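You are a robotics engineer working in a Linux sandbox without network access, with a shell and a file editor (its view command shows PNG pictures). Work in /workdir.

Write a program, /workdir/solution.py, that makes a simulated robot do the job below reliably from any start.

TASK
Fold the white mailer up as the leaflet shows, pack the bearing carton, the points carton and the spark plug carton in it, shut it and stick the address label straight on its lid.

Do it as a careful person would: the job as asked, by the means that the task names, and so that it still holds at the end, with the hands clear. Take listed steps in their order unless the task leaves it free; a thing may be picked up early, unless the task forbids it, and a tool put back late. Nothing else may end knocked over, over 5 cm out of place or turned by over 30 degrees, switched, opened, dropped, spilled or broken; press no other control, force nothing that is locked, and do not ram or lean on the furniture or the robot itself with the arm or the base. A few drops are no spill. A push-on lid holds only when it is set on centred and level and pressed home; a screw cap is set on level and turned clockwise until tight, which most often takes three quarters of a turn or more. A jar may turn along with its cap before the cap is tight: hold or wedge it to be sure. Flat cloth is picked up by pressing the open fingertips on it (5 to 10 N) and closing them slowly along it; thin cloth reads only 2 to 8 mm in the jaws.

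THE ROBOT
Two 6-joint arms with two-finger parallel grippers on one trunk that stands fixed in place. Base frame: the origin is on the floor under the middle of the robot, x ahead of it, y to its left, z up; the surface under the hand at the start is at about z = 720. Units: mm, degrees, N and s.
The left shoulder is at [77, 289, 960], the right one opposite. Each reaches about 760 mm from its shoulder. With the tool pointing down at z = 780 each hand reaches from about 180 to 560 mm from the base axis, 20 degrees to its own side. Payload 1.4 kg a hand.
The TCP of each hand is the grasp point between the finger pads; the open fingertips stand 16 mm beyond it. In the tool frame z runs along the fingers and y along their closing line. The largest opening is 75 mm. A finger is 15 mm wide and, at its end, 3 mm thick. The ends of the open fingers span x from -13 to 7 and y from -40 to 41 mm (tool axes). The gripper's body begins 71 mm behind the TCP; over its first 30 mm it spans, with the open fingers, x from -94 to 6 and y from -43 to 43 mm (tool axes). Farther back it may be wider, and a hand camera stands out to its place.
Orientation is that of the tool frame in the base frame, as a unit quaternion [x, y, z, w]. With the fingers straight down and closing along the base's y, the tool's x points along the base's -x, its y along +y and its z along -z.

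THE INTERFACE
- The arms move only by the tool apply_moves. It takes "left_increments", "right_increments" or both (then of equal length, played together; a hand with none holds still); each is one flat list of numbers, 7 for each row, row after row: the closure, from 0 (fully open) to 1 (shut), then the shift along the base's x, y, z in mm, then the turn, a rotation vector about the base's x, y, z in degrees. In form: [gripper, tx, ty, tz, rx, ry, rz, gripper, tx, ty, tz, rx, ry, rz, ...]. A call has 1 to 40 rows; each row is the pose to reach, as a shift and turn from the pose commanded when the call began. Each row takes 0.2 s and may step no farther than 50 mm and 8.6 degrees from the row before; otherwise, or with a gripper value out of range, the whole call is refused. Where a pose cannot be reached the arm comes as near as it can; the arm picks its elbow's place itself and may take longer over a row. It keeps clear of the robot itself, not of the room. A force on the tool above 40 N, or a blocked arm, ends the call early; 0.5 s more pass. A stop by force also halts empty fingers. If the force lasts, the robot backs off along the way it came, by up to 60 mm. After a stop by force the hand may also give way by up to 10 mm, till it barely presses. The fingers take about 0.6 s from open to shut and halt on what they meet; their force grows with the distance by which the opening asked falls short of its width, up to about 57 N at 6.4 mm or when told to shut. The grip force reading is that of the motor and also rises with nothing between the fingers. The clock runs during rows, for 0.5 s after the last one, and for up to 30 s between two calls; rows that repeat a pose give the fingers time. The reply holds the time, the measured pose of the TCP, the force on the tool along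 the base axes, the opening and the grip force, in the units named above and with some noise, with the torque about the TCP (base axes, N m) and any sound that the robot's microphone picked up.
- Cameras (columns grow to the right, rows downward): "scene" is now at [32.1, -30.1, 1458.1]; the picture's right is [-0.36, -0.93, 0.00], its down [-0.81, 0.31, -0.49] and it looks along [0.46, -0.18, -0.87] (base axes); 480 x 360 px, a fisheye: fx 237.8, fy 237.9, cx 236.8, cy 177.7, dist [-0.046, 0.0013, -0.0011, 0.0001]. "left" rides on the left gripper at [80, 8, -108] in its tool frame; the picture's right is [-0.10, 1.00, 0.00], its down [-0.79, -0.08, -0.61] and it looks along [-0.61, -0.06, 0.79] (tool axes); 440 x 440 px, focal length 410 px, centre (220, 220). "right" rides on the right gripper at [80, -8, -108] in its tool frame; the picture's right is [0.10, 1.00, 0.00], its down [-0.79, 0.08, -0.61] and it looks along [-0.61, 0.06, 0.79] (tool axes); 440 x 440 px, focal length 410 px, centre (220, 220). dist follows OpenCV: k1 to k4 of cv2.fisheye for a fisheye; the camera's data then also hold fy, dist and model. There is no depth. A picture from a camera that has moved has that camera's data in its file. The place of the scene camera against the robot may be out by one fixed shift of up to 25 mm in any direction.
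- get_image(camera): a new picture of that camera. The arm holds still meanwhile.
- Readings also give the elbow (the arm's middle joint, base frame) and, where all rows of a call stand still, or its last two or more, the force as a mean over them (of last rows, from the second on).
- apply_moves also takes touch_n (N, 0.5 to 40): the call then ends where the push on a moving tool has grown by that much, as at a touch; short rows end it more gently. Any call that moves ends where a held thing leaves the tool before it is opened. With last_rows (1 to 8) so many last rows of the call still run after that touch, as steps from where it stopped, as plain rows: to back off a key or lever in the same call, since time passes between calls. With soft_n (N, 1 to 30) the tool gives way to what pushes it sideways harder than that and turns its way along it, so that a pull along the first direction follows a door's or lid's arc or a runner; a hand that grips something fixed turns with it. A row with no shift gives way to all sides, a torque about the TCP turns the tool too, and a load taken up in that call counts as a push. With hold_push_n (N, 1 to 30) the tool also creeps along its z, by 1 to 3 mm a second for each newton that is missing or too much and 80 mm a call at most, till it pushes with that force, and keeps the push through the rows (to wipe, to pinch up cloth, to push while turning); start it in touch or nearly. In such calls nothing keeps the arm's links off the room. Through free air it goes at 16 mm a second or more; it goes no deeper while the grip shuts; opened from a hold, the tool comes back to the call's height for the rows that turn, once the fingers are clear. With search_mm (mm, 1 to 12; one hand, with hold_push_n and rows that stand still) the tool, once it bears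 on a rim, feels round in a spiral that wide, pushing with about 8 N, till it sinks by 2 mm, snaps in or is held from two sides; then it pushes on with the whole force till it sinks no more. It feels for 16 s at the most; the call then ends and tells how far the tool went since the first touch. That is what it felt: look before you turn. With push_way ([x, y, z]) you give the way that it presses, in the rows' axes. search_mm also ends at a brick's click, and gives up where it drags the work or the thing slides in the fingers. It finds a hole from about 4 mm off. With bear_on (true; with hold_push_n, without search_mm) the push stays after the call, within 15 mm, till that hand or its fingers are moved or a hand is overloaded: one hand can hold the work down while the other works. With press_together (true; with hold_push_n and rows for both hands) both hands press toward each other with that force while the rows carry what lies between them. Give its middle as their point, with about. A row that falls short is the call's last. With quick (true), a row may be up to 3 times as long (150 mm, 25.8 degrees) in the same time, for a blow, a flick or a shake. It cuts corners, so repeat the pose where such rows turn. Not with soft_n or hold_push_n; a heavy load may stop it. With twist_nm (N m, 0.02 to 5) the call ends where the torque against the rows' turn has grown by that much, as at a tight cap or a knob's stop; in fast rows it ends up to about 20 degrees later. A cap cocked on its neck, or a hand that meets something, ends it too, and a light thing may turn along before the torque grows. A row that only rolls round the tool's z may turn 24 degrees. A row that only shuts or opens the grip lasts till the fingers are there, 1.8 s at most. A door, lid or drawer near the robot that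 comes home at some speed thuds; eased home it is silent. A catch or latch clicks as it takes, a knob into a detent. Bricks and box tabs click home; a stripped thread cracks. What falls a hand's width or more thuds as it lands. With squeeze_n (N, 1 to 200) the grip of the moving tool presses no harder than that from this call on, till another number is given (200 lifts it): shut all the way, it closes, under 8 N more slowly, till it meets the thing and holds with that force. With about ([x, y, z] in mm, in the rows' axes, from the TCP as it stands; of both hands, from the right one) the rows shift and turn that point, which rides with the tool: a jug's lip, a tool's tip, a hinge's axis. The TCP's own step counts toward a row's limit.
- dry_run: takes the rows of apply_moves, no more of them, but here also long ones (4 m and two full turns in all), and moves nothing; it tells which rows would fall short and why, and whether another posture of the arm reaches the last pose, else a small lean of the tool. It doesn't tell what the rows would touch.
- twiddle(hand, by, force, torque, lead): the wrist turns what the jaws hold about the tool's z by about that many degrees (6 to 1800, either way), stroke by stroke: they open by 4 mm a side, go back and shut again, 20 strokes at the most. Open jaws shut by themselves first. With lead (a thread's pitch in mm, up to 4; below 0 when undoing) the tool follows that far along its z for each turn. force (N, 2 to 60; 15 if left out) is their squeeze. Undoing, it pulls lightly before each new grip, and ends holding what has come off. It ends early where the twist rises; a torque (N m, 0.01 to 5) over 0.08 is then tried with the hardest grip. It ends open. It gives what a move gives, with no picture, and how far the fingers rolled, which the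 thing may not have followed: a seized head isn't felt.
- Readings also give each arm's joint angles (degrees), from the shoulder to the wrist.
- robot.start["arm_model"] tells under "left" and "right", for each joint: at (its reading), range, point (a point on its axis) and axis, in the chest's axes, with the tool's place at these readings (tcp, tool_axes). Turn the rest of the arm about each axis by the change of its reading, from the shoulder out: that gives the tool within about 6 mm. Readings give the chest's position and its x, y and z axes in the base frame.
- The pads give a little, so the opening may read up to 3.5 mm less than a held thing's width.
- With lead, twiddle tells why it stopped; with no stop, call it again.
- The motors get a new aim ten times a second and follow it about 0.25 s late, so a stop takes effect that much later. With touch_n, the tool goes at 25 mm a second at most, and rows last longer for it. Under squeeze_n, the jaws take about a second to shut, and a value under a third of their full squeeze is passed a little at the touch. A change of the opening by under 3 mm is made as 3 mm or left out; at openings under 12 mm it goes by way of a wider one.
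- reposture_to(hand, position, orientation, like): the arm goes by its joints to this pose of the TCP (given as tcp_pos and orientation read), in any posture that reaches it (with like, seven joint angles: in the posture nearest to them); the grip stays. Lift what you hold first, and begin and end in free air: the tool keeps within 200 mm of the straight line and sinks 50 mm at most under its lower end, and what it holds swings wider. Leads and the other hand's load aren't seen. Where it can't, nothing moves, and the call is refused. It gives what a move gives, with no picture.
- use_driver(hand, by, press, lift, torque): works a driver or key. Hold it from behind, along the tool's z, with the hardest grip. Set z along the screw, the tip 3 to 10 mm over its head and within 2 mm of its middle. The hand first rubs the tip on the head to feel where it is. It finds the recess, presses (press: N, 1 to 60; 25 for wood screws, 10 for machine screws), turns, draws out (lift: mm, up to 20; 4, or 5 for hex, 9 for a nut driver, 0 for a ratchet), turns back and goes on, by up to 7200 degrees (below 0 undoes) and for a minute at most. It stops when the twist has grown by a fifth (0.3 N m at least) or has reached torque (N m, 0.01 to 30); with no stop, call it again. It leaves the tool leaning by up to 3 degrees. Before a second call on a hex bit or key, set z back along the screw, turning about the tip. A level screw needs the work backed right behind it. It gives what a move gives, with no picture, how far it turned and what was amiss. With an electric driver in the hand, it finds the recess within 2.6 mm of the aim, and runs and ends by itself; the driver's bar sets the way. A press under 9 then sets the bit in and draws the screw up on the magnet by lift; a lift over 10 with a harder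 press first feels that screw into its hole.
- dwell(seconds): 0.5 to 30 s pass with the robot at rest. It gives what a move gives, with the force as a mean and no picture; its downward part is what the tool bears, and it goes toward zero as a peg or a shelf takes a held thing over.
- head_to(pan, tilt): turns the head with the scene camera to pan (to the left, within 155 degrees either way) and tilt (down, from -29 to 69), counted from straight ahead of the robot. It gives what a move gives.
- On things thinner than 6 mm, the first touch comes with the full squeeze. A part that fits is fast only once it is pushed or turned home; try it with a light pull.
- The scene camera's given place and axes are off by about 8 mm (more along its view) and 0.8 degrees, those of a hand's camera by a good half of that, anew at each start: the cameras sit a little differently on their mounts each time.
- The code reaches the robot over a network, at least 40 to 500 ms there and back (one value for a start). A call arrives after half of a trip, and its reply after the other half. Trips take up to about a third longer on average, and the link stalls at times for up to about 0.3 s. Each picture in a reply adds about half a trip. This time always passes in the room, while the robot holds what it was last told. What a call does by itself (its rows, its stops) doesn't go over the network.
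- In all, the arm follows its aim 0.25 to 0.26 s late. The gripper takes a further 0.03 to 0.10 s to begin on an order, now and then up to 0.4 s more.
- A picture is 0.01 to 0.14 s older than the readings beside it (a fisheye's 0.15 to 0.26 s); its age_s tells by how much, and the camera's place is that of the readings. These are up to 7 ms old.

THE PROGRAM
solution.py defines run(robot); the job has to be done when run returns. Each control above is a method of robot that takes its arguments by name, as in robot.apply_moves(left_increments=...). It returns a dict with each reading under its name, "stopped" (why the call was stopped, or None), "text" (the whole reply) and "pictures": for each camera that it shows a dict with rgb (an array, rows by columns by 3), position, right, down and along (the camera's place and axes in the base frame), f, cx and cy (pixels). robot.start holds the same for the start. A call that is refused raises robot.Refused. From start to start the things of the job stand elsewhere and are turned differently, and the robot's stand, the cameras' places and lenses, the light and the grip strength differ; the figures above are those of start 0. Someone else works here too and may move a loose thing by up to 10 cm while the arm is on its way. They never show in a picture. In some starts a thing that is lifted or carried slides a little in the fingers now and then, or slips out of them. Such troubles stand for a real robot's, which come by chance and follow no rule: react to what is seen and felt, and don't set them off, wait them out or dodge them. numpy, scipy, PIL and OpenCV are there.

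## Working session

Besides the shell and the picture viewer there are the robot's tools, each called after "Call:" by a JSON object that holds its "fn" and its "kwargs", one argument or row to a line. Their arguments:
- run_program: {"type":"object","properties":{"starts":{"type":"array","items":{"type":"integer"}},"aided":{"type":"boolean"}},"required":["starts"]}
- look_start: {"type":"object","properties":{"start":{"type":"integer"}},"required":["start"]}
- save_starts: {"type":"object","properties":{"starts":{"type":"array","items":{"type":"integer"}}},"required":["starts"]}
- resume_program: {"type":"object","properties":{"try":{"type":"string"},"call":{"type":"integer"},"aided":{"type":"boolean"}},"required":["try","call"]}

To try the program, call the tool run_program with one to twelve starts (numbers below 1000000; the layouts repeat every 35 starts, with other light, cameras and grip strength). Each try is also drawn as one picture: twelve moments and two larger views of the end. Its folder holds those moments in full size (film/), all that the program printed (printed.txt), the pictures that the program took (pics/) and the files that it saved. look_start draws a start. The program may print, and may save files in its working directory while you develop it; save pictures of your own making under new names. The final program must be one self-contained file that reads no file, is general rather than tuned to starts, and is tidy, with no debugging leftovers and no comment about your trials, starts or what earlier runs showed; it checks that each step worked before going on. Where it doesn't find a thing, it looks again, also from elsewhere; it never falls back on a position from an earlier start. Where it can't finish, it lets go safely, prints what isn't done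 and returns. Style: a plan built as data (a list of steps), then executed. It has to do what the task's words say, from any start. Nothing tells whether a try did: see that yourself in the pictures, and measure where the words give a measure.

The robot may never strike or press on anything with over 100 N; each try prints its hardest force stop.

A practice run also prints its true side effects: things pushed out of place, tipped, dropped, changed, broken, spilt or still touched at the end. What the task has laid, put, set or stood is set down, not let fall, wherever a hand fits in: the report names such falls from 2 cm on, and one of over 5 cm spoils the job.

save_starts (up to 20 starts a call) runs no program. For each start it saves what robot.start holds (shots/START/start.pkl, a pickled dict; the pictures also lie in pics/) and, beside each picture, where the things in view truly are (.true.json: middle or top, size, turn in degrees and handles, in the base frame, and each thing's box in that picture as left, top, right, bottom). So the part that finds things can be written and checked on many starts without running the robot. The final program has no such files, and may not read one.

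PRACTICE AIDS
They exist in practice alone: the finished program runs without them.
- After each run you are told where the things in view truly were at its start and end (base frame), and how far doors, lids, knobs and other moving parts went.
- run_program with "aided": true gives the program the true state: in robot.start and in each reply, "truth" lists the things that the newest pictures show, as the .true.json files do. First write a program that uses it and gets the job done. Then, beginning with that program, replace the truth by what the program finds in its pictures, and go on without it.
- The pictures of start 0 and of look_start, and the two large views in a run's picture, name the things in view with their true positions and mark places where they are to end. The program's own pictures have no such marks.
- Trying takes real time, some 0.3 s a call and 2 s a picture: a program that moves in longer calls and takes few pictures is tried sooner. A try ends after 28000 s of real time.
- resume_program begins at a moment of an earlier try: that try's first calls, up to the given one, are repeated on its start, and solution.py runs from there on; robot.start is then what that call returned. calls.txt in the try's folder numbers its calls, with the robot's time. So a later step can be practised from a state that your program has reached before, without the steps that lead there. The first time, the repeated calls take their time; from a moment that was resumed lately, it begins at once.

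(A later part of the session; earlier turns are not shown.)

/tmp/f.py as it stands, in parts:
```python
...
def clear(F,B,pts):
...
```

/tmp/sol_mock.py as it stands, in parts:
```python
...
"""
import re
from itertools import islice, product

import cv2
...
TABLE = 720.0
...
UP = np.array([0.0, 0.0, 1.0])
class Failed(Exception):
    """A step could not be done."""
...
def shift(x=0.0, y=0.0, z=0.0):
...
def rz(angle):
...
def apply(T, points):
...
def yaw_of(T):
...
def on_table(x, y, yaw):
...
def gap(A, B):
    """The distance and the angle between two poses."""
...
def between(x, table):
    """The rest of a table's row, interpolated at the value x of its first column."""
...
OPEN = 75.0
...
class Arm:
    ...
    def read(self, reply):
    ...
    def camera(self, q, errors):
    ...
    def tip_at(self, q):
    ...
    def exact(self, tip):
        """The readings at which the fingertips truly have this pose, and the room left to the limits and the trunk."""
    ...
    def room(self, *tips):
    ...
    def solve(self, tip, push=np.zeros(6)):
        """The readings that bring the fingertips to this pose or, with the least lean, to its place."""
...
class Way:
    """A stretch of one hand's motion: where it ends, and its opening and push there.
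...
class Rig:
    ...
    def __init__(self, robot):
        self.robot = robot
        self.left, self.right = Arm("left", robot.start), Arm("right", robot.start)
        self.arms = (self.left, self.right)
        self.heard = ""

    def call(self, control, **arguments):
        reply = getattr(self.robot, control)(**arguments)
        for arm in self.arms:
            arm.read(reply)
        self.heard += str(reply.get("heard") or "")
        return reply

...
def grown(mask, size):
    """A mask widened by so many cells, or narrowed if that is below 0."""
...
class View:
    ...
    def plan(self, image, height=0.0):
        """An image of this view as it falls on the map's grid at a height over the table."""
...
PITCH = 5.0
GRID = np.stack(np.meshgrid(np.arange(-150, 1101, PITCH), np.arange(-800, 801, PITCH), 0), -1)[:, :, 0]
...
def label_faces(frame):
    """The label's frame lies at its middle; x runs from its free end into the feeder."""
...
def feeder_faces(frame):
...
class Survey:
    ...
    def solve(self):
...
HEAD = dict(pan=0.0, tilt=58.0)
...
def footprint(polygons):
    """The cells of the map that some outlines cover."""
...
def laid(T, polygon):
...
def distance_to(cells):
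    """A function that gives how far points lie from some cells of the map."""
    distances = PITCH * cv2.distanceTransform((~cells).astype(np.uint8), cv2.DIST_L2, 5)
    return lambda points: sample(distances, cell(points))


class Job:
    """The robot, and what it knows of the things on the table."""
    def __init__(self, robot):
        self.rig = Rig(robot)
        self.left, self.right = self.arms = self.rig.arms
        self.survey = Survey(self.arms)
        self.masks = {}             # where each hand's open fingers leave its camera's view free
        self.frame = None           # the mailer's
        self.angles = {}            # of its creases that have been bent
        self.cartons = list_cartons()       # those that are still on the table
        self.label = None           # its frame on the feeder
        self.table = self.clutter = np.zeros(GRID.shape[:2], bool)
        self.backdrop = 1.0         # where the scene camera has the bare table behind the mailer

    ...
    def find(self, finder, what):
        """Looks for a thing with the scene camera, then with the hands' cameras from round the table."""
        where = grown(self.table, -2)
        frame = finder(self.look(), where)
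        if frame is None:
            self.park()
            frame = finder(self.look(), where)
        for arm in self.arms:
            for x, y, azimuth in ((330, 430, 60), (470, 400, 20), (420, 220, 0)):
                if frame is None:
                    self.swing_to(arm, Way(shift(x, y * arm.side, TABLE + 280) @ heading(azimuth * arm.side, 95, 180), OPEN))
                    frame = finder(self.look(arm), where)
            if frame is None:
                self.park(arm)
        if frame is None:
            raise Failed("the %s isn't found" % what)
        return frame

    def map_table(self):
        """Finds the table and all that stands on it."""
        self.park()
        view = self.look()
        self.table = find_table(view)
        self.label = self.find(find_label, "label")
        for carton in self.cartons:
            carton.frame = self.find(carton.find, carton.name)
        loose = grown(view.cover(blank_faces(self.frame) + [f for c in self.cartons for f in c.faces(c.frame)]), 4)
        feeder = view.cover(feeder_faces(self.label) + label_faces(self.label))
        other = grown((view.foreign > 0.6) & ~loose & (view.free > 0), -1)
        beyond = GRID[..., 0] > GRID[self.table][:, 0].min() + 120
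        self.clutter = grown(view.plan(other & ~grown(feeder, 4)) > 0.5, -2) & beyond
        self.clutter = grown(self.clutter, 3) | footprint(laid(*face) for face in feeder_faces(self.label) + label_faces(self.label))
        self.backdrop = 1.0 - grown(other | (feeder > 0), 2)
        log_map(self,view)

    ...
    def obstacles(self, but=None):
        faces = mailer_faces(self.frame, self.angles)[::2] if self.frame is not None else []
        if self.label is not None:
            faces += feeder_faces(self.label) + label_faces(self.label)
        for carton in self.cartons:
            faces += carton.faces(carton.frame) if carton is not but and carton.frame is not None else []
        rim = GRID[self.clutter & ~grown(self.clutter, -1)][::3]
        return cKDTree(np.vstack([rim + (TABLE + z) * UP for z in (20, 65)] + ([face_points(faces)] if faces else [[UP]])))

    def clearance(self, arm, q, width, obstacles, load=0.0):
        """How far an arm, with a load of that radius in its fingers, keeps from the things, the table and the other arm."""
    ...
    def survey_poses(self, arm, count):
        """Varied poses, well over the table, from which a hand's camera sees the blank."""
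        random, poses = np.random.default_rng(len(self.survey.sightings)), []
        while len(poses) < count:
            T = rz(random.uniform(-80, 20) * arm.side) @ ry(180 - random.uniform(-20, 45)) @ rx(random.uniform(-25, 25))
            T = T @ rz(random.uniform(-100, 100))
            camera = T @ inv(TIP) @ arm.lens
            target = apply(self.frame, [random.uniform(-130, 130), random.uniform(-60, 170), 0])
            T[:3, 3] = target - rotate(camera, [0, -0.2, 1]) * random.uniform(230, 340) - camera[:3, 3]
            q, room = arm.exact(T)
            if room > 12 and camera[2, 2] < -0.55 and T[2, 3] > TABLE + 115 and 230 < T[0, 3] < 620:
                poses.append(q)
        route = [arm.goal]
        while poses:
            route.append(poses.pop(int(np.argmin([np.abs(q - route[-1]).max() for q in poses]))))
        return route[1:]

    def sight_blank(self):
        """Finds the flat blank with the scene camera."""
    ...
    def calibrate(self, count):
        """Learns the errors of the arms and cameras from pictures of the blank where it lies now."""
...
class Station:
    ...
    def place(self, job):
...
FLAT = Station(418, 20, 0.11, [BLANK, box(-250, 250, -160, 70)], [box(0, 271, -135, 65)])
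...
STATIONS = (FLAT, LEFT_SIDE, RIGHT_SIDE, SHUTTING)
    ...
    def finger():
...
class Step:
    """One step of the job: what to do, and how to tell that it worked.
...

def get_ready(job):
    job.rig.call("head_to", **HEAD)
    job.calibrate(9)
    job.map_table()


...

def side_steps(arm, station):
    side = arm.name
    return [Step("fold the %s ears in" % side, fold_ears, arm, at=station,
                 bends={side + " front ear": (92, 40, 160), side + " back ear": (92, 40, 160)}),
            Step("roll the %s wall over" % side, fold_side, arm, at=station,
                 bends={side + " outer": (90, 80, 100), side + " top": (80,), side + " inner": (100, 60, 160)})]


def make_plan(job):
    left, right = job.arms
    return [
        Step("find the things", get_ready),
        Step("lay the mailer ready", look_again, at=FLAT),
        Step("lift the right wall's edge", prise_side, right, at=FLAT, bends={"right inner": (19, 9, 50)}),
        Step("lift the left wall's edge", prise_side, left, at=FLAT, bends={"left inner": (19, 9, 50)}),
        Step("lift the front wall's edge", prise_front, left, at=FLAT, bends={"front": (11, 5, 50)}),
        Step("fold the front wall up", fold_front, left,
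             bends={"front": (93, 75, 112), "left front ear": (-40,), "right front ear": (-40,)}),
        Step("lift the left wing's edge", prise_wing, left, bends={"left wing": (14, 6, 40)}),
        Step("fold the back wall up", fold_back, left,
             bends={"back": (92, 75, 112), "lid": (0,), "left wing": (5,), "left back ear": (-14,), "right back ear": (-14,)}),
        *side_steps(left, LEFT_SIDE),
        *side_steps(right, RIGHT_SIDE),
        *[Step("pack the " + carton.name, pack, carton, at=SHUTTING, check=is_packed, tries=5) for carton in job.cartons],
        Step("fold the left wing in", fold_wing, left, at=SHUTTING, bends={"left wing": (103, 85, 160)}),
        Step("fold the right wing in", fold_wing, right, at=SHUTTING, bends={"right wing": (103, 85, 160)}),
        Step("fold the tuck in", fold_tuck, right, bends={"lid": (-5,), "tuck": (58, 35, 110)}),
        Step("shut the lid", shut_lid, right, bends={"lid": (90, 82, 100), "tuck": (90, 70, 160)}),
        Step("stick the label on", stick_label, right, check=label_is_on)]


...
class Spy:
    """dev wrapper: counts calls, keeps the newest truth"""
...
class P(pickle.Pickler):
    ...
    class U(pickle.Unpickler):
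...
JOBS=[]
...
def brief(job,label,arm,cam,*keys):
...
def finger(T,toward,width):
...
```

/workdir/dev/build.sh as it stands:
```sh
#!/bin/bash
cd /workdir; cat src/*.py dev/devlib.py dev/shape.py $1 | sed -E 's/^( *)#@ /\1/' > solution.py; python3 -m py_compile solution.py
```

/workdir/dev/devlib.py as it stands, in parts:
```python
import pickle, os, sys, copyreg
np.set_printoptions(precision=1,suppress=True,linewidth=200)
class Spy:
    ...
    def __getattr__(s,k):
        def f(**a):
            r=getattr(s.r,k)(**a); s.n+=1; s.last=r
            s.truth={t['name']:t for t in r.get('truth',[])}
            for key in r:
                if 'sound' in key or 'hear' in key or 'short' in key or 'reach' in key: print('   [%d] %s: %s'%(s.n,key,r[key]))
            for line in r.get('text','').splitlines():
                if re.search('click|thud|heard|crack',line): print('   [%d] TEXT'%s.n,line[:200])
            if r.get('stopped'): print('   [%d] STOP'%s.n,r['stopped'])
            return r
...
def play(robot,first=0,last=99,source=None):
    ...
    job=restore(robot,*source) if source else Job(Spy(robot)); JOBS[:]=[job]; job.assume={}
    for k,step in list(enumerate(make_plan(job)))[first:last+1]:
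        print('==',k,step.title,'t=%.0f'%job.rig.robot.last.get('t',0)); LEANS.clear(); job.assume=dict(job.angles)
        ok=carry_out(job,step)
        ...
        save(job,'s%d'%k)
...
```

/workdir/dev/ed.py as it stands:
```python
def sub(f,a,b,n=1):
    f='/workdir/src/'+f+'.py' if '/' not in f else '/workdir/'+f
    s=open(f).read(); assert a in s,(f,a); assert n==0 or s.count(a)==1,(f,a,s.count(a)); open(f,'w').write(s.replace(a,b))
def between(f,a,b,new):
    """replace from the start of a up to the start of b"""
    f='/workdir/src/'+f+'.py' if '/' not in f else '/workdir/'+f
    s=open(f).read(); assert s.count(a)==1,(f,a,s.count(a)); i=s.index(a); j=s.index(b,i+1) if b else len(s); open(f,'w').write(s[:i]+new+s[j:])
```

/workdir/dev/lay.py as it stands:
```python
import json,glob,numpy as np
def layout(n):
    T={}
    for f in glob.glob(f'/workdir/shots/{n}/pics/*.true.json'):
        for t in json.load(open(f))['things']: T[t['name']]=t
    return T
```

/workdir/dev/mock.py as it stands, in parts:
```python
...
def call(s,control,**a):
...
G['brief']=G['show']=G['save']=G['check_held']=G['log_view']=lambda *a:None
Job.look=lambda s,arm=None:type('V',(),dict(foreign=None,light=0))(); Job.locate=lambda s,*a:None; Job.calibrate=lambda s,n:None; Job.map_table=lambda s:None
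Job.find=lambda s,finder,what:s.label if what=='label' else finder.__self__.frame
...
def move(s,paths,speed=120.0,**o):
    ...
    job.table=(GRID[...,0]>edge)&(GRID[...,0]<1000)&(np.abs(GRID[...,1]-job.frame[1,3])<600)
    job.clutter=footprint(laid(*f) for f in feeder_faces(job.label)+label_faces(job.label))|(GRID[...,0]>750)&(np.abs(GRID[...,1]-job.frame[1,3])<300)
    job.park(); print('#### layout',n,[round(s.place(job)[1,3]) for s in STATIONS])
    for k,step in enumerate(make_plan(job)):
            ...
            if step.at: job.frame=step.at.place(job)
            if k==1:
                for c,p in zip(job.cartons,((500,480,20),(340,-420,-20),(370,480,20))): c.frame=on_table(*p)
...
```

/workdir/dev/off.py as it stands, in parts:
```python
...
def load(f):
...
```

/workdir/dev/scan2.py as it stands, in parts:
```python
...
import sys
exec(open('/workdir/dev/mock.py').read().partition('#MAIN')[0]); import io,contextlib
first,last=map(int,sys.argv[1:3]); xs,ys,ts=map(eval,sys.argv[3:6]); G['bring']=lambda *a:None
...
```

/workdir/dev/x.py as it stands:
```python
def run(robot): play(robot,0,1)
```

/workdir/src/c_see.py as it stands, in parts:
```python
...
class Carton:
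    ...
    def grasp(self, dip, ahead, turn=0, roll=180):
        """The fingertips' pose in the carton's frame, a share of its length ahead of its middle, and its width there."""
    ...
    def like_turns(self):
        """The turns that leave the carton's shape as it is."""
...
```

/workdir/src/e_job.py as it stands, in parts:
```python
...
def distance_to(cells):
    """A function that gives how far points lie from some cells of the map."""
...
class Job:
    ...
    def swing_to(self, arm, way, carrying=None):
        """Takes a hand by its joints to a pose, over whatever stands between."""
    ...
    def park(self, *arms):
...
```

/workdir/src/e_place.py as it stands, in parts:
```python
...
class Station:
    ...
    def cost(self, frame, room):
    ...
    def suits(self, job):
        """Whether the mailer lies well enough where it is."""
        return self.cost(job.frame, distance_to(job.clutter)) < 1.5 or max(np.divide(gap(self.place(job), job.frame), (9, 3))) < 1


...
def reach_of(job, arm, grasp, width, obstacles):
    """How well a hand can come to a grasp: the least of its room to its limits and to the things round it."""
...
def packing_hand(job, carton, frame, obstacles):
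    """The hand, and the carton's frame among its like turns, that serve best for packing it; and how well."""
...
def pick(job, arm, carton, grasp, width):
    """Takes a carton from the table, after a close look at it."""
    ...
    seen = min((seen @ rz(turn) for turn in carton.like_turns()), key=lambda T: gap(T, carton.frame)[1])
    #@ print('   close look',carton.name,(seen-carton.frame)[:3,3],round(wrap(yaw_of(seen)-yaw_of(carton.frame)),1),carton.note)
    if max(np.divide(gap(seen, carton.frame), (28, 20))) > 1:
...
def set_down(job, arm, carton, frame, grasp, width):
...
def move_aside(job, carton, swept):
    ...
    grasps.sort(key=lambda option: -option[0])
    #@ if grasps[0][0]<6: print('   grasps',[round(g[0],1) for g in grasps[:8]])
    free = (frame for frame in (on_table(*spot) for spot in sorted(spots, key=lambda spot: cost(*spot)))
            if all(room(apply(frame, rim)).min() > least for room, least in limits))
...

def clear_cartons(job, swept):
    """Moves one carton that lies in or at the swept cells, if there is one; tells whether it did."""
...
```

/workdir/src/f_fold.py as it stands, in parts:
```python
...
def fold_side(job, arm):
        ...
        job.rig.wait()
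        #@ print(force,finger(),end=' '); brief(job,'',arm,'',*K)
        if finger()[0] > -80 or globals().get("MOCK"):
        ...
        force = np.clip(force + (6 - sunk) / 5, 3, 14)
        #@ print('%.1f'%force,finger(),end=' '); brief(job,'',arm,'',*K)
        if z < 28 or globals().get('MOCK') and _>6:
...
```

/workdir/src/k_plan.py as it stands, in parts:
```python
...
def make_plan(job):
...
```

```bash
cd /workdir/dev && python3 - <<'E'
from ed import *
sub('e_job','''        self.backdrop = 1.0  ''','''        self.scene = None, None     # the count of calls when the newest scene picture was taken, and that picture
        self.backdrop = 1.0  ''')
sub('b_arm','''        self.heard = ""

''','''        self.heard, self.calls = "", 0

''')
sub('b_arm','''        reply = getattr(self.robot, control)(**arguments)
''','''        self.calls += 1
        reply = getattr(self.robot, control)(**arguments)
''')
sub('a_geom','import re\n','import re\nfrom copy import copy\n')
sub('e_job','where = grown(self.table, -2)','where = grown(self.table, -4)')
between('e_job','        beyond = GRID','        self.backdrop = 1.0 - grown','''        self.tall = grown(grown(view.plan(other & ~grown(feeder, 4)) > 0.5, -2) & grown(self.table, -8), 3)
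        self.clutter = self.tall | footprint(laid(*face) for face in feeder_faces(self.label) + label_faces(self.label))
''')
sub('e_job','self.table = self.clutter = np.zeros','self.table = self.tall = self.clutter = np.zeros')
sub('e_job','''        rim = GRID[self.clutter & ~grown(self.clutter, -1)][::3]
        return cKDTree(np.vstack([rim + (TABLE + z) * UP for z in (20, 65)] +''','''        rim = GRID[self.tall & ~grown(self.tall, -1)][::3]
        return cKDTree(np.vstack([rim + (0.15 * z, 0, TABLE + z) for z in range(10, 300, 30)] +''')
sub('e_job','distances = PITCH * cv2.distanceTransform((~cells).astype(np.uint8), cv2.DIST_L2, 5)','distances = PITCH * np.minimum(cv2.distanceTransform((~cells).astype(np.uint8), cv2.DIST_L2, 5), 200)')
sub('e_job','''        random, poses = np.random.default_rng(len(self.survey.sightings)), []
''','''        random, poses, obstacles = np.random.default_rng(len(self.survey.sightings)), [], self.obstacles()
''')
sub('e_job','''            if room > 12 and camera[2, 2] < -0.55 and T[2, 3] > TABLE + 115 and 230 < T[0, 3] < 620:
                poses.append(q)''','''            if room > 12 and camera[2, 2] < -0.55 and T[2, 3] > TABLE + 115 and T[0, 3] > 230:
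                poses += [q] * (self.clearance(arm, q, OPEN, obstacles) > 45)''')
sub('e_job','poses += [q] * (self.clearance(arm, q, OPEN, obstacles) > 45)','if self.clearance(arm, q, OPEN, obstacles) > 45:\n                    poses.append(q)')
between('k_plan','def get_ready','def side_steps','''def look_round(job):
    job.rig.call("head_to", **HEAD)
    job.frame = job.sight_blank()[0]
    job.map_table()


def learn_errors(job, count):
    job.calibrate(count)
    job.map_table()


''')
sub('k_plan','''        Step("find the things", get_ready),
        Step("lay the mailer ready", look_again, at=FLAT),''','''        Step("find the things", look_round),
        Step("check the arms and cameras", learn_errors, 9),
        Step("lay the mailer ready", learn_errors, 7, at=FLAT),''')
sub('dev/mock.py',"job.clutter=footprint(laid(*f) for f in feeder_faces(job.label)+label_faces(job.label))|(GRID[...,0]>750)&(np.abs(GRID[...,1]-job.frame[1,3])<300)",
 "ex,e0,e1={6:(715,-90,380),12:(700,-230,200),13:(690,-220,130),14:(650,-250,130),20:(705,-70,360),25:(720,-100,300),11:(735,-200,250),33:(735,-100,300),23:(745,-150,250),10:(735,-200,280),32:(735,-100,300)}.get(n,(765,-300,300)); job.tall=(GRID[...,0]>ex)&(GRID[...,0]<950)&(GRID[...,1]>e0)&(GRID[...,1]<e1)\n    job.clutter=footprint(laid(*f) for f in feeder_faces(job.label)+label_faces(job.label))|job.tall")
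sub('dev/mock.py',"Job.map_table=lambda s:None","Job.map_table=lambda s:None; Job.sight_blank=lambda s:(s.frame,0)")
sub('dev/mock.py',"if k==1:","if k==2:")
sub('dev/mock.py',"[round(s.place(job)[1,3]) for s in STATIONS]","[(round(P[0,3]),round(P[1,3]),round(yaw_of(P))) for s in STATIONS for P in [s.place(job)]]")
sub('f_fold',"        #@ print(force,finger(),end=' '); brief(job,'',arm,'',*K)","        #@ brief(job,'%.1f %s'%(force,finger()),arm,'',*K)")
sub('f_fold',"        #@ print('%.1f'%force,finger(),end=' '); brief(job,'',arm,'',*K)","        #@ brief(job,'%.1f %s'%(force,finger()),arm,'',*K)")
sub('e_place',"    #@ print('   close look'","    #@ if not globals().get('MOCK'): print('   close look'")
E
cd ..; echo "def run(robot): play(robot,0,8)" > dev/x.py; dev/build.sh dev/x.py; cp solution.py /tmp/sol_mock.py; SOL=/tmp/sol_mock.py timeout 500 python3 -u dev/mock.py 14,13,20,27 | cut -c1-150
```

```text
#### layout 14 [(386, 150, -70), (415, 10, -90), (395, 70, -88), (440, 0, -90)]
   aside bearing carton [411. 326. 720.] 74 -> [440. 420.] 20 left 10 52
   aside spark plug carton [253. 385. 720.] 135 -> [360. 480.] 40 left 12 24
    drag [329.  40.] -68
    drag [344.  98.] -68
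    drag [386. 150.] -70
   aside bearing carton [440. 420. 720.] 110 -> [500. 460.] 20 left 10 52
    shove left [415.  10.] -90
    shove right [395.  70.] -88
    shove right [440.   0.] -90
   label 30 5 [ 0.  0. -6.] 0.0 1
   15 s
#### layout 13 [(416, 140, -72), (415, 10, -90), (395, 60, -88), (440, 0, -90)]
   aside bearing carton [466. 377. 720.] -12 -> [480. 420.] 20 left 10 52
   aside spark plug carton [283. 360. 720.] 71 -> [360. 460.] 20 left 12 24
    drag [387.  86.] -48
    drag [416. 140.] -72
    do2091/fold_back1665:  lean right 12
    do2091/fold_back1674:  lean right 12
   aside bearing carton [480. 420. 720.] 20 -> [520. 460.] 20 left 10 52
    shove left [415.  10.] -90
   aside points carton [ 291. -287.  720.] -178 -> [ 340. -500.] -40 right 11 40
    shove right [395.  60.] -88
    shove right [440.   0.] -90
   label 30 -5 [ 0.  0. -6.] 0.0 1
   15 s
#### layout 20 [(392, 110, -79), (415, 90, -84), (389, 210, -84), (440, 70, -90)]
   aside bearing carton [585. 336. 720.] 10 -> [460. 460.] 20 left 10 52
    drag [420.  54.] -41
    drag [401.  74.] -41
    drag [392. 110.] -79
   aside spark plug carton [343. 408. 720.] -162 -> [340. 460.] 40 left 12 24
    shove right [415.  90.] -84
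    shove left [389. 210.] -84
    shove left [440.  70.] -90
   label 30 15 [ 0.  0. -6.] 0.0 1
   14 s
#### layout 27 [(416, 20, -90), (415, 10, -90), (395, 110, -87), (440, 0, -90)]
    drag [428.  71.] -127
    drag [416.  20.] -90
   aside bearing carton [529. 338. 720.] -27 -> [440. 380.] 20 left 10 52
    shove left [395. 110.] -87
    shove left [440.   0.] -90
   grasps [np.float64(-14.3), np.float64(-16.1), np.float64(-16.3), np.float64(-20.8), np.float64(-24.2), np.float64(-32.3), np.float64(-40.3), np.flo
  FAILED 15 pack the spark plug carton there is no free place for the spark plug carton [('pack', 1485)]
   label 30 5 [ 0.  0. -6.] 0.0 1
   11 s
```

```bash
cd /workdir; sed -i 's/{6:(715,-90,380),/{27:(850,-150,250),16:(810,-200,200),17:(840,-200,200),15:(800,-300,130),6:(715,-90,380),/' dev/mock.py; SOL=/tmp/sol_mock.py timeout 500 python3 -u dev/mock.py 27,15,16,17 | cut -c1-150
```

```text
#### layout 27 [(416, 20, -90), (415, 10, -90), (395, 110, -87), (440, 0, -90)]
    drag [428.  71.] -127
    drag [416.  20.] -90
   aside bearing carton [529. 338. 720.] -27 -> [440. 380.] 20 left 10 52
    shove left [395. 110.] -87
    shove left [440.   0.] -90
   grasps [np.float64(-14.3), np.float64(-16.1), np.float64(-16.3), np.float64(-20.8), np.float64(-24.2), np.float64(-32.3), np.float64(-40.3), np.flo
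  FAILED 15 pack the spark plug carton there is no free place for the spark plug carton [('pack', 1485)]
   label 30 5 [ 0.  0. -6.] 0.0 1
   11 s
#### layout 15 [(416, 20, -90), (415, 10, -90), (395, 20, -90), (440, 0, -90)]
   aside bearing carton [687. 134. 720.] 5 -> [440. 360.] 0 left 9 52
   aside points carton [ 349. -274.  720.] -94 -> [ 400. -340.] 0 right 11 40
   aside spark plug carton [585. 192. 720.] 161 -> [560. 340.] 0 left 11 24
    shove right [395.  20.] -90
    shove right [440.   0.] -90
   label 30 5 [ 0.  0. -6.] 0.0 1
   10 s
#### layout 16 [(416, 20, -90), (415, 10, -90), (395, 40, -89), (440, 0, -90)]
   aside bearing carton [421. 309. 720.] 161 -> [420. 360.] 0 left 10 52
   aside points carton [ 481. -197.  720.] -108 -> [ 420. -320.] 0 right 11 40
    drag [403. 124.] -167
    drag [399.  80.] -128
    drag [416.  20.] -90
    shove right [395.  40.] -89
    shove right [440.   0.] -90
   aside spark plug carton [661. 353. 720.] -44 -> [420. 320.] 0 left 11 24
   label 30 5 [ 0.  0. -6.] 0.0 1
   11 s
#### layout 17 [(416, 20, -90), (415, 10, -90), (395, 10, -90), (440, 0, -90)]
   aside points carton [ 573. -191.  720.] -129 -> [ 420. -340.] 0 right 10 40
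    drag [416.  20.] -90
    shove right [395.  10.] -90
    shove right [440.   0.] -90
   grasps [np.float64(3.0), np.float64(-7.2), np.float64(-11.0), np.float64(-11.2), np.float64(-15.5), np.float64(-15.7), np.float64(-15.7), np.float6
   aside bearing carton [676. 241. 720.] 115 -> [420. 320.] 0 left 3 52
   label 30 5 [ 0.  0. -6.] 0.0 1
   9 s
```

Call:
{"fn": "run_program", "kwargs": {
  "starts": [20],
  "aided": true
}}

```text
start 20: the program ran to its end; ended at 943 s after 504 calls; force stops 0; side effects: none; picture: runs/074_start20/film.png
truly, at the start (base frame, mm): white mailer middle [466.0, 18.0, 721.0], turned -2.0 degrees; white mailer inside top [466.0, 22.0, 723.0], turned -2.0 degrees; points carton middle [258.0, -214.0, 730.0], turned -15.0 degrees; spark plug carton middle [343.0, 408.0, 732.0], turned -162.0 degrees; address label middle [476.0, -234.0, 795.0], turned -72.0 degrees; white mailer left front ear middle [336.0, -69.0, 721.0], turned to -0.0 degrees (shut 90.0, open 0.0); white mailer left outer wall middle [332.0, 22.0, 721.0], turned to 0.0 degrees (shut 90.0, open 0.0); white mailer left wall top middle [298.0, 23.0, 721.0], turned to 0.0 degrees (shut 90.0, open 0.0); white mailer left back ear middle [341.0, 112.0, 721.0], turned to 0.0 degrees (shut 90.0, open 0.0); white mailer left inner wall middle [265.0, 24.0, 721.0], turned to 0.0 degrees (shut 90.0, open 0.0); white mailer left lid wing middle [357.0, 205.0, 721.0], turned to 0.0 degrees (shut 90.0, open 0.0); white mailer front wall middle [463.0, -74.0, 721.0], turned to 0.0 degrees (shut 90.0, open 0.0); label feeder middle [512.0, -222.0, 757.0], turned -72.0 degrees; white mailer lid middle [471.0, 200.0, 721.0], turned to -0.0 degrees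 (shut 90.0, open 0.0); white mailer back wall middle [469.0, 110.0, 721.0], turned to -0.0 degrees (shut 90.0, open 0.0); white mailer tuck flap middle [474.0, 287.0, 721.0], turned to -0.0 degrees (shut 90.0, open 0.0)
truly, at the end (base frame, mm): white mailer middle [397.0, 116.0, 721.0], turned -78.0 degrees; bearing carton middle [459.0, 458.0, 729.0], turned 110.0 degrees; white mailer inside top [401.0, 117.0, 723.0], turned -78.0 degrees; points carton middle [258.0, -214.0, 730.0], turned -15.0 degrees; spark plug carton middle [343.0, 408.0, 732.0], turned -162.0 degrees; address label middle [476.0, -234.0, 795.0], turned -72.0 degrees; label feeder middle [512.0, -222.0, 757.0], turned -72.0 degrees; white mailer left inner wall middle [354.0, 311.0, 730.0], turned to 17.1 degrees (shut 90.0, open 0.0); white mailer left lid wing middle [437.0, 242.0, 843.0], turned to 1.4 degrees (shut 90.0, open 0.0); white mailer right inner wall middle [440.0, -79.0, 732.0], turned to 20.1 degrees (shut 90.0, open 0.0); white mailer right front ear middle [350.0, -20.0, 751.0], turned to -35.2 degrees (shut 90.0, open 0.0); white mailer left wall top middle [361.0, 280.0, 722.0], turned to -0.4 degrees (shut 90.0, open 0.0); white mailer right wall top middle [433.0, -48.0, 722.0], turned to -0.3 degrees (shut 90.0, open 0.0); white mailer left back ear middle [437.0, 254.0, 750.0], turned to -12.0 degrees (shut 90.0, open 0.0); white mailer left outer wall middle [369.0, 247.0, 722.0], turned to 0.2 degrees (shut 90.0, open 0.0); white mailer right lid wing middle [487.0, 18.0, 844.0], turned to 0.1 degrees (shut 90.0, open 0.0)
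truly, parts that move: white mailer left front ear turns from 90 (shut) to 0 (open) degrees: -0 at the start, -63.6 to -0 on the way, -35.2 at the end; white mailer left outer wall turns from 90 (shut) to 0 (open) degrees: 0 at the start, 0 to 0.2 on the way, 0.2 at the end; white mailer left wall top turns from 90 (shut) to 0 (open) degrees: 0 at the start, -0.4 to 0.3 on the way, -0.4 at the end; white mailer left back ear turns from 90 (shut) to 0 (open) degrees: 0 at the start, -25.7 to 0.1 on the way, -12 at the end; white mailer left inner wall turns from 90 (shut) to 0 (open) degrees: 0 at the start, 0 to 40.5 on the way, 17.1 at the end; white mailer left lid wing turns from 90 (shut) to 0 (open) degrees: 0 at the start, -13.1 to 31.5 on the way, 1.4 at the end; white mailer front wall turns from 90 (shut) to 0 (open) degrees: 0 at the start, 0 to 156.4 on the way, 93.1 at the end; white mailer lid turns from 90 (shut) to 0 (open) degrees: -0 at the start, -6 to 9.6 on the way, 1.5 at the end
dragged r [136.4  33.1   3.6] F[ 1.5 -3.7  8. ] w0 g38 
[278] at [398. 119.] -76.9 share 0.99 err [-3.5  3.6  0.1]
[281] at [397. 119.] -77.1 share 1.00 err [-3.7  4.1 -0.1]
[296] prised r [194.7  -1.5  23.5] F[ 0.5 -2.  18.8] w54 g11 fW=0 RinW=41 RWtop=0  [401,115,722] -77
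[302] at [397. 119.] -77.2 share 1.00 err [-3.9  3.3 -0.2] Rin=20/20
CHECKPOINT s3 call 302
== 4 lift the left wall's edge t=0
[305] at [397. 119.] -77.2 share 0.99 err [-4.   3.3 -0.2]
[308] at [397. 119.] -77.1 share 0.99 err [-4.   3.1 -0.1]
[318] prised l [-192.7   -2.1   24. ] F[-0.3 -2.3 19.7] w55 g12 fW=0 LinW=40 Llidwing=0 LWtop=0  [400,117,722] -77
[324] at [397. 119.] -77.1 share 0.99 err [-4.   3.9 -0.1] Lin=20/17
CHECKPOINT s4 call 324
== 5 lift the front wall's edge t=0
[327] at [397. 119.] -77.1 share 0.99 err [-4.   3.9 -0.1]
[330] at [397. 118.] -77.0 share 0.99 err [-3.8  3.4 -0. ]
[345] prised l [-48.1 -85.3  17.1] F[-0.6 -1.5 25.1] w62 g9 fW=27 LinW=17 LWtop=0 RWtop=0  [400,115,721] -77
[351] at [397. 119.] -77.0 share 1.00 err [-2.6  3.7 -0. ] f=9/11
CHECKPOINT s5 call 351
== 6 fold the front wall up t=0
[364] at [397. 119.] -77.0 share 0.99 err [-2.9  3.9 -0. ]
[392] front l [-30.1   4.3  35. ] F[ 2.  -1.8 10.3] w24 g0 fW=155  [401,115,721] -77
[400] at [397. 118.] -77.0 share 0.99 err [-4.2  3.5 -0. ] f=97 LfE=-36/-35 RfE=-37/-35
   lean ('left', np.float64(4.496603686585875))
CHECKPOINT s6 call 400
== 7 lift the left wing's edge t=0
[403] at [397. 118.] -76.9 share 0.99 err [-4.2  3.3  0.1]
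[418] prised l [-100.3  186.9    9.2] F[ 1.8  0.4 10.8] w0 g4 LinW=17 Llidwing=6 LWtop=0  [399,122,722] -76
[424] at [394. 120.] -77.7 share 0.99 err [-3.6  3.1  0.3] Lwing=7
CHECKPOINT s7 call 424
== 8 fold the back wall up t=0
[437] at [394. 121.] -77.8 share 0.97 err [-3.6  3.7  0.2]
[450] under l [-126.8  186.1   12.7] F[-1.6 -0.6  1.9] w30 g0 bW=0 fW=93 Llidwing=7 lid=0  [398,117,721] -78
[468] pinch l [-91.5 123.8 108.2] F[-0.1 -0.7  0.1] w2 g29 bW=58 fW=93 Llidwing=21 lid=6  [399,117,721] -78
[483] 138 l [-91.7 -29.4  77.7] F[-1.   0.5  5.7] w2 g29 fW=93 Llidwing=-12 lid=6  [398,117,721] -79
[493] pressed r [47.6 26.3 29.5] F[ 2.6  1.6 12. ] w0 g44 bW=147 fW=93 Llidwing=-10 lid=-6  [398,117,721] -79
[497] returned l [-87.9  48.5 124.4] F[ 1.2 -1.6  3.2] w2 g27 bW=97 Llidwing=1 lid=2  [398,114,722] -79
[504] at [393. 119.] -77.2 share 0.99 err [-3.7  2.9  0.8] Lwing=0/1 b=87 lid=2 LbE=-11/-12 RbE=-10
   lean ('left', np.float64(1.3032710127743439))
CHECKPOINT s8 call 504
```

```bash
cd /workdir; head -32 runs/074_start20/printed.txt | cut -c1-170; cat > dev/times.py <<'E'
import sys,glob,re,collections
d=glob.glob(f'/workdir/runs/{sys.argv[1]}*')[0]
C=[l.split() for l in open(d+'/calls.txt')]; t={int(c[0]):float(c[1]) for c in C}; t[0]=0
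last=0
for m in re.finditer(r'CHECKPOINT (\w+) call (\d+)',open(d+'/printed.txt').read()):
    n=int(m[2]); k=collections.Counter()
    for i in range(last+1,n+1): k[C[i-1][3]]+=t[i]-t[i-1]
    print(m[1],'%.0f s'%(t[n]-t[last]),n-last,'calls',sum(c[3]=='get_image' for c in C[last:n]),'pics',{a:round(b) for a,b in k.items()}); last=n
E
python3 dev/times.py 074; ls runs/074_start20/pics | wc -l; nproc
```

```text
== 0 find the things t=0
    bearing carton [580. 369.] 98 [-5.4 33.  -8.5]
    points carton [ 260. -195.] 80 [ 1.5 19.3  4.5]
    spark plug carton [336. 438.] 17 [-6.8 30.2 -1.2]
    address label [ 480. -210.] 18 [ 3.5 24.2 -0.5]
CHECKPOINT s0 call 5
== 1 check the arms and cameras t=0
   cal left 9 [0.6 3.2 2.9 2.  2.8 2.1 3.5 3.9 2.1 1.3 1.2]
   cal right 9 [0.7 3.2 2.9 2.  2.8 2.1 3.5 3.9 2.1 1.4 3.6 1.9 3.1 1.9 2.6 2.5 1.3 2.  3.4 1.2 0.9]
    bearing carton [580. 342.] 8 [-5.4  6.3 -7.6]
    points carton [ 256. -212.] 79 [-1.6  2.   3.7]
    spark plug carton [340. 413.] 16 [-3.1  5.2 -1.5]
    address label [ 473. -230.] 17 [-2.6  4.4 -1.2]
CHECKPOINT s1 call 69
== 2 lay the mailer ready t=0
[69] at [462.  21.] -1.5 share 1.00 err [-3.5  3.5  0.5]
   aside bearing carton [579.6 342.3 720. ] 8 -> [460. 460.] 20 left 10 52
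   close look bearing carton [-0.7 -4.6  2.7] 8.1 (np.float32(0.6114043), np.float64(0.7398373983739838))
[103] at [463.  21.] -1.5 share 0.99 err [-3.5  3.4  0.5]
[118] dragged l [-25.6 238.3   7.3] F[ 2.4 -3.4  8.3] w0 g43 
[119] dragged r [-26.5 -40.1   4. ] F[ 0.9 -3.1  9.5] w0 g44 
[124] at [443.  53.] -0.6 share 0.99 err [-3.9  4.   0.4]
[141] dragged l [ 41.5 215.8   5.3] F[-5.2  3.6 11.1] w0 g43 
[142] dragged r [-42.1 -76.1   5.1] F[ 5.8 -3.   8.1] w0 g44 
[147] at [411.  59.] -18.4 share 0.99 err [-3.9  3.1  0.6]
[163] dragged l [ -3.9 223.5   6.1] F[-2.5 -1.3  8.7] w0 g44 
[164] dragged r [ 28.5 -78.9   5.4] F[5.2 0.5 7.5] w0 g43 
[169] at [399.  72.] -39.5 share 0.99 err [-3.5  3.8  0.5]
[186] dragged l [-30.9 219.8   5.1] F[-3.7 -2.2  9.7] w0 g44 
[187] dragged r [ 45.6 -57.6   4.9] F[4.4 2.  6.8] w0 g44 
[192] at [388. 106.] -68.2 share 0.98 err [-3.1  3.5 -0.2]
[205] dragged l [-129.4  128.4    5.4] F[-0.3 -4.   8.1] w0 g44 
s0 12 s 5 calls 1 pics {'head_to': 1, 'apply_moves': 9, 'dwell': 1, 'get_image': 0}
s1 108 s 64 calls 21 pics {'apply_moves': 85, 'dwell': 22, 'get_image': 1}
s2 340 s 190 calls 23 pics {'apply_moves': 283, 'dwell': 57, 'get_image': 1}
s3 101 s 43 calls 3 pics {'apply_moves': 80, 'dwell': 21, 'get_image': 0}
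s4 54 s 22 calls 3 pics {'apply_moves': 39, 'dwell': 15, 'get_image': 0}
s5 58 s 27 calls 3 pics {'apply_moves': 41, 'dwell': 17, 'get_image': 0}
s6 86 s 49 calls 3 pics {'apply_moves': 64, 'dwell': 22, 'get_image': 0}
s7 51 s 24 calls 2 pics {'apply_moves': 35, 'dwell': 16, 'get_image': 0}
s8 132 s 80 calls 4 pics {'apply_moves': 106, 'dwell': 26, 'get_image': 0}
132
2
```

```bash
cd /workdir; sed -n 32,46p runs/074_start20/printed.txt | cut -c1-170; awk '$1>=403 && $1<=420' runs/074_start20/moves.txt | sed -E 's/ +/ /g' | cut -c1-150; awk '$1>=325 && $1<=352' runs/074_start20/calls.txt | tr '\n' ';'
```

```text
[205] dragged l [-129.4  128.4    5.4] F[-0.3 -4.   8.1] w0 g44 
[206] dragged r [129.3   5.3   5.2] F[1.1 5.  8.1] w0 g44 
[211] at [390. 114.] -75.6 share 1.00 err [-3.   3.   0.4]
   cal left 7 [0.6 3.6 2.6 2.2 2.7 2.3 3.  4.6 2.8 1.5 3.7 1.9 3.1 1.9 2.7 2.5 1.3 2.  3.3 0.5 1.7 1.8 3.3 2.  2.9 3.7 2.7 1.  0.8]
   cal right 7 [0.6 3.6 2.5 2.2 2.8 2.3 3.  4.6 2.9 1.5 3.3 2.7 3.3 2.1 2.6 2.6 1.9 3.3 3.5 0.5 1.7 2.  3.3 2.1 2.9 3.6 2.6 3.8 1.6 3.  1.8 1.2 2.6 1.8 1.  0.7]
    bearing carton [453. 460.] 18 [-5.7  2.3 -2.1]
    points carton [ 256. -211.] 79 [-1.6  2.8  3.8]
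    spark plug carton [340. 414.] 16 [-3.3  5.8 -1.6]
    address label [ 473. -229.] 17 [-2.9  4.9 -1.2]
CHECKPOINT s2 call 259
== 3 lift the right wall's edge t=0
[259] at [390. 115.] -75.7 share 0.99 err [-2.6  3.7  0.3]
[272] dragged l [-139.5  102.4    4.8] F[-0.6 -5.7 10.1] w0 g41 
[273] dragged r [136.4  33.1   3.6] F[ 1.5 -3.7  8. ] w0 g38 
[278] at [398. 119.] -76.9 share 0.99 err [-3.5  3.6  0.1]
404 l want[-119. 186. 12.] miss[ -1. -10. -6.] push[0. 0. 0.] w67 g0
413 l want[-119. 186. 4.] miss[-0. 7. 5.] push[ 0. 2.7 -14.5] w67 g0
414 l want[-115. 186. 4.] miss[-1. 6. 4.] push[ 0. 2.7 -14.5] w57 g3
416 l want[-107. 186. 21.] miss[ 7. 2. -9.] push[ 0. 2.8 -15. ] w12 g0
419 l want[-108. 186. 21.] miss[ 6. -0. -13.] push[ 0. 1.5 -8. ] w0 g4
325 618.3 s apply_moves;326 619.4 s dwell;327 619.4 s get_image;328 626.0 s apply_moves;329 627.0 s dwell;330 627.1 s get_image;331 628.6 s apply_moves;332 629.6 s dwell;333 630.4 s apply_moves;334 631.5 s dwell;335 632.2 s apply_moves;336 633.3 s dwell;337 634.0 s apply_moves;338 635.1 s dwell;339 635.8 s apply_moves;340 639.0 s apply_moves;341 640.3 s apply_moves;342 645.8 s apply_moves;343 651.6 s apply_moves;344 660.2 s dwell;345 661.2 s dwell;346 664.2 s apply_moves;347 665.1 s apply_moves;348 668.5 s apply_moves;349 673.1 s apply_moves;350 674.2 s dwell;351 674.2 s get_image;352 682.5 s apply_moves;
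```

```bash
cd /workdir; cat > /tmp/t.py <<'E'
exec(open('/workdir/dev/mock.py').read().partition('#MAIN')[0])
class R: start=pickle.load(open('/workdir/shots/27/start.pkl','rb')); Refused=KeyError
job=Job(Spy(R())); JOBS[:]=[job]; job.frame=on_table(440,0,-90); job.label=shift(500,-400,795); job.park()
for k,P in ((2,(720,284,49)),(0,(676,241,115))):
  c=job.cartons[k]; c.frame=on_table(*P); L=job.left
  for turn in (0,90,180,270):
    for dip in (70,55,45):
      for roll in (0,180):
        for ahead in (0,-.25):
            g,w=c.grasp(dip,ahead,turn,roll); T=c.frame@g; r=[round(L.room(t)) for t in (T,T@shift(z=-70),shift(z=40)@T)]
            if min(r)>-35 and w<65: print(turn,dip,roll,ahead,r,L.exact(T)[0].round(),round(reach_of(job,L,T,w,job.obstacles(c))))
E
python3 /tmp/t.py
```

```text
Traceback (most recent call last):
  File "/tmp/t.py", line 3, in <module>
    job=Job(Spy(R())); JOBS[:]=[job]; job.frame=on_table(440,0,-90); job.label=shift(500,-400,795); job.park()
                                                                                                    ~~~~~~~~^^
  File "solution.py", line 1144, in park
    self.swing_to(arm, rest)
    ~~~~~~~~~~~~~^^^^^^^^^^^
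  File "solution.py", line 1138, in swing_to
    self.rig.move({arm: [Way(joints=q) for q in route[:-1]] + [Way(width=way.width, joints=end)]}, 120 if carrying else 200)
    ~~~~~~~~~~~~~^^^^^^^^^^^^^^^^^^^^^^^^^^^^^^^^^^^^^^^^^^^^^^^^^^^^^^^^^^^^^^^^^^^^^^^^^^^^^^^^^^^^^^^^^^^^^^^^^^^^^^^^^^^
  File "<string>", line 38, in move
  File "solution.py", line 808, in faces
    return cuboid(frame, self.size)
  File "solution.py", line 624, in cuboid
    T = T @ shift(z=z / 2)
        ~~^~~~~~~~~~~~~~~~
ValueError: matmul: Input operand 0 does not have enough dimensions (has 0, gufunc core with signature (n?,k),(k,m?)->(n?,m?) requires 1)
```

```bash
cd /workdir; sed -i 's/; job.park()$/; cs=job.cartons; job.cartons=[]; job.park()/; s/c=job.cartons\[k\]/c=cs[k]/' /tmp/t.py; python3 /tmp/t.py; sed -n 1,5p solution.py; grep -c "" solution.py; cat src/*.py | grep -v '^ *#@' | wc
```

```text
0 55 0 0 [-22, -15, -21] [  12.   94.   13.   54.  120. -124.] -22
0 55 0 -0.25 [-15, -4, -15] [  14.   94.   13.   55.  121. -122.] -15
0 45 0 0 [-15, -2, -15] [  14.   97.   13.   44.  129. -126.] -15
0 45 0 -0.25 [-15, 1, -5] [  16.   97.   13.   46.  130. -123.] -15
0 45 180 0 [-32, -15, -33] [  9.  91.  13.  47. 127.  48.] -33
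0 45 180 -0.25 [-22, -15, -23] [ 10.  90.  13.  49. 128.  50.] -23
180 70 0 0 [-27, -23, -28] [ -4.  91.  13.  68.  71. 113.] -28
180 70 0 -0.25 [-23, -20, -24] [ -5.  91.  13.  69.  71. 111.] -24
180 55 0 0 [-15, -15, -15] [ -7.  94.  13.  60.  57. 111.] -15
180 55 0 -0.25 [-15, -10, -15] [ -8.  94.  13.  61.  56. 110.] -15
180 55 180 0 [-30, -22, -33] [ -0.  89.  13.  61.  58. -61.] -33
180 55 180 -0.25 [-26, -19, -29] [ -1.  89.  13.  62.  58. -62.] -29
180 45 0 0 [-15, 3, -10] [ -9.  97.  13.  54.  47. 112.] -15
180 45 0 -0.25 [-15, 4, -4] [-10.  97.  13.  55.  46. 110.] -15
180 45 180 0 [-15, -15, -15] [ -3.  90.  13.  55.  49. -60.] -15
180 45 180 -0.25 [-15, -15, -15] [ -4.  90.  13.  56.  48. -62.] -15
270 70 0 0 [-27, -26, -27] [  11.   73.   49.   40.  102. -145.] -27
270 70 0 -0.25 [-27, -25, -27] [  12.   70.   56.   37.  102. -145.] -27
270 55 0 0 [-29, -26, -29] [  14.   67.   72.   11.  111. -147.] -29
270 55 0 -0.25 [-28, -25, -28] [  15.   65.   77.    9.  112. -146.] -28
270 55 180 0 [10, 30, 7] [  9.  77.  38.  34. 109.  29.] 7
270 55 180 -0.25 [19, 36, 17] [ 10.  73.  47.  29. 109.  30.] 17
270 45 0 0 [-31, -27, -31] [  15.   68.   81.   -7.  117. -149.] -31
270 45 0 -0.25 [-30, -26, -30] [  16.   66.   84.   -8.  118. -148.] -30
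270 45 180 0 [33, 51, 33] [ 11.  68.  61.  10. 114.  27.] 20
270 45 180 -0.25 [39, 54, 38] [ 12.  66.  67.   8. 115.  28.] 20
"""Fold a roll-end mailer, pack three cartons in it, shut it and stick the label on its lid.

Lengths are in mm, angles in degrees. A pose is a 4 x 4 matrix. The mailer's frame has its origin
on the table under the middle of the floor panel, x to the mailer's right and y toward its lid.
"""
2346
   2084   12649   98952
```

```bash
cd /workdir; cat >> /tmp/t.py <<'E'
c=cs[2]; print()
for dip in (55,45):
  for skew in (0,-15,-25,-35):
    g,w=c.grasp(dip,-.25,0,180); T=c.frame@g; T=shift(*T[:3,3])@rz(skew)@shift(*-T[:3,3])@T
    try: q=L.solve(T); U=L.tip_at(q); print(dip,skew,round(L.room(T)),(U-T)[:3,3],'az',round(np.degrees(np.arctan2(U[1,2],U[0,2]))),'dip',round(np.degrees(np.arcsin(-U[2,2]))),'ytilt',round(np.degrees(np.arcsin(U[2,1]))))
    except Failed as e: print(dip,skew,e)
E
python3 /tmp/t.py | tail -8
```

```text
55 0 -45 [-0.1  0.   0. ] az 35 dip 48 ytilt -9
55 -15 -23 [-0.  0.  0.] az 27 dip 50 ytilt -4
55 -25 -15 [-0.  0. -0.] az 20 dip 51 ytilt -2
55 -35 -15 [-0.  0. -0.] az 13 dip 52 ytilt -1
45 0 -22 [-0.  0.  0.] az 42 dip 42 ytilt -4
45 -15 5 [-0.  0. -0.] az 34 dip 45 ytilt 0
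45 -25 19 [-0.  0. -0.] az 24 dip 45 ytilt 0
45 -35 26 [-0.  0. -0.] az 14 dip 45 ytilt 0
```

```bash
cd /workdir/dev && python3 - <<'E'
from ed import *
between('e_place','    free = (frame for frame in','def clear_cartons','''    places = (on_table(*spot) for spot in sorted(spots, key=lambda spot: cost(*spot)))
    places = (T for T in places if all(room(apply(T, rim)).min() > least for room, least in limits))
    places = list(islice((T for T in places if packing_hand(job, carton, T, obstacles)[2] > 8), 12))
    for (merit, arm, grasp, width), place, turn in product(grasps[:12], places, carton.like_turns()):
        end = place @ rz(turn)
        if reach_of(job, arm, end @ grasp, width, obstacles) > 5:
            #@ print('   aside',carton.name,here,round(yaw_of(carton.frame)),'->',place[:2,3],round(yaw_of(place)),arm.name,round(merit),width)
            pick(job, arm, carton, grasp, width)
            job.swing_to(arm, shift(z=22) @ end @ grasp, carton)
            set_down(job, arm, carton, end, grasp, width)
            job.rig.move({arm: [Way(width=min(width + 24, OPEN)), shift(z=50) @ end @ grasp]})
            return
    raise Failed("there is no free place for the " + carton.name)


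''')
sub('e_place',"    #@ if grasps[0][0]<6: print('   grasps',[round(g[0],1) for g in grasps[:8]])\n","")
sub('e_place','''        return self.cost(job.frame, distance_to(job.clutter)) < 1.5 or max(np.divide(gap(self.place(job), job.frame), (9, 3))) < 1
''','''        room, best = distance_to(job.clutter), self.place(job)
        return self.cost(job.frame, room) < self.cost(best, room) + 2 or max(np.divide(gap(best, job.frame), (9, 3))) < 1
''')
sub('dev/devlib.py',"            r=getattr(s.r,k)(**a); s.n+=1; s.last=r\n","            t0=time.time(); r=getattr(s.r,k)(**a); s.n+=1; s.last=r; REAL[k]=REAL.get(k,0)+time.time()-t0\n")
sub('dev/devlib.py',"import pickle, os, sys, copyreg\n","import pickle, os, sys, copyreg, time\nREAL={}\n")
sub('dev/devlib.py',"'t=%.0f'%job.rig.robot.last.get('t',0)); LEANS.clear();","time.strftime('%H:%M:%S'),{a:round(b) for a,b in REAL.items()},'cpu %.0f'%time.process_time()); REAL.clear(); LEANS.clear();")
sub('dev/devlib.py',"    for k,step in list(enumerate(make_plan(job)))[first:last+1]:","    cs=job.cartons; job.cartons=job.all=getattr(job,'all',list(cs)); plan=make_plan(job); job.cartons=cs\n    for k,step in list(enumerate(plan))[first:last+1]:")
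E
cd ..; echo "def run(robot): play(robot)" > dev/x.py; dev/build.sh dev/x.py; timeout 500 python3 -u dev/mock.py 27,17,11 | cut -c1-150
```

```text
#### layout 27 [(416, 20, -90), (415, 10, -90), (395, 110, -87), (440, 0, -90)]
    drag [428.  71.] -127
    drag [416.  20.] -90
   aside bearing carton [529. 338. 720.] -27 -> [440. 380.] 20 left 10 52
    shove left [395. 110.] -87
    shove left [440.   0.] -90
   aside spark plug carton [720. 284. 720.] 49 -> [420. 320.] 0 left -24 24
   label 30 5 [ 0.  0. -6.] 0.0 1
   12 s
#### layout 17 [(416, 20, -90), (415, 10, -90), (395, 10, -90), (440, 0, -90)]
   aside points carton [ 573. -191.  720.] -129 -> [ 420. -340.] 0 right 10 40
    drag [416.  20.] -90
    shove right [395.  10.] -90
    shove right [440.   0.] -90
   aside bearing carton [676. 241. 720.] 115 -> [420. 320.] 0 left 3 52
   label 30 5 [ 0.  0. -6.] 0.0 1
   11 s
#### layout 11 [(416, 70, -84), (415, 30, -88), (395, 160, -86), (440, 0, -90)]
   aside bearing carton [428. 300. 720.] 72 -> [420. 400.] 20 left 10 52
    drag [416.  70.] -84
    shove left [395. 160.] -86
    shove left [440.   0.] -90
   aside points carton [ 315. -310.  720.] 95 -> [ 340. -420.] -20 right -3 40
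   label 50 -5 [ 0.  0. -6.] 0.0 1
   12 s
```

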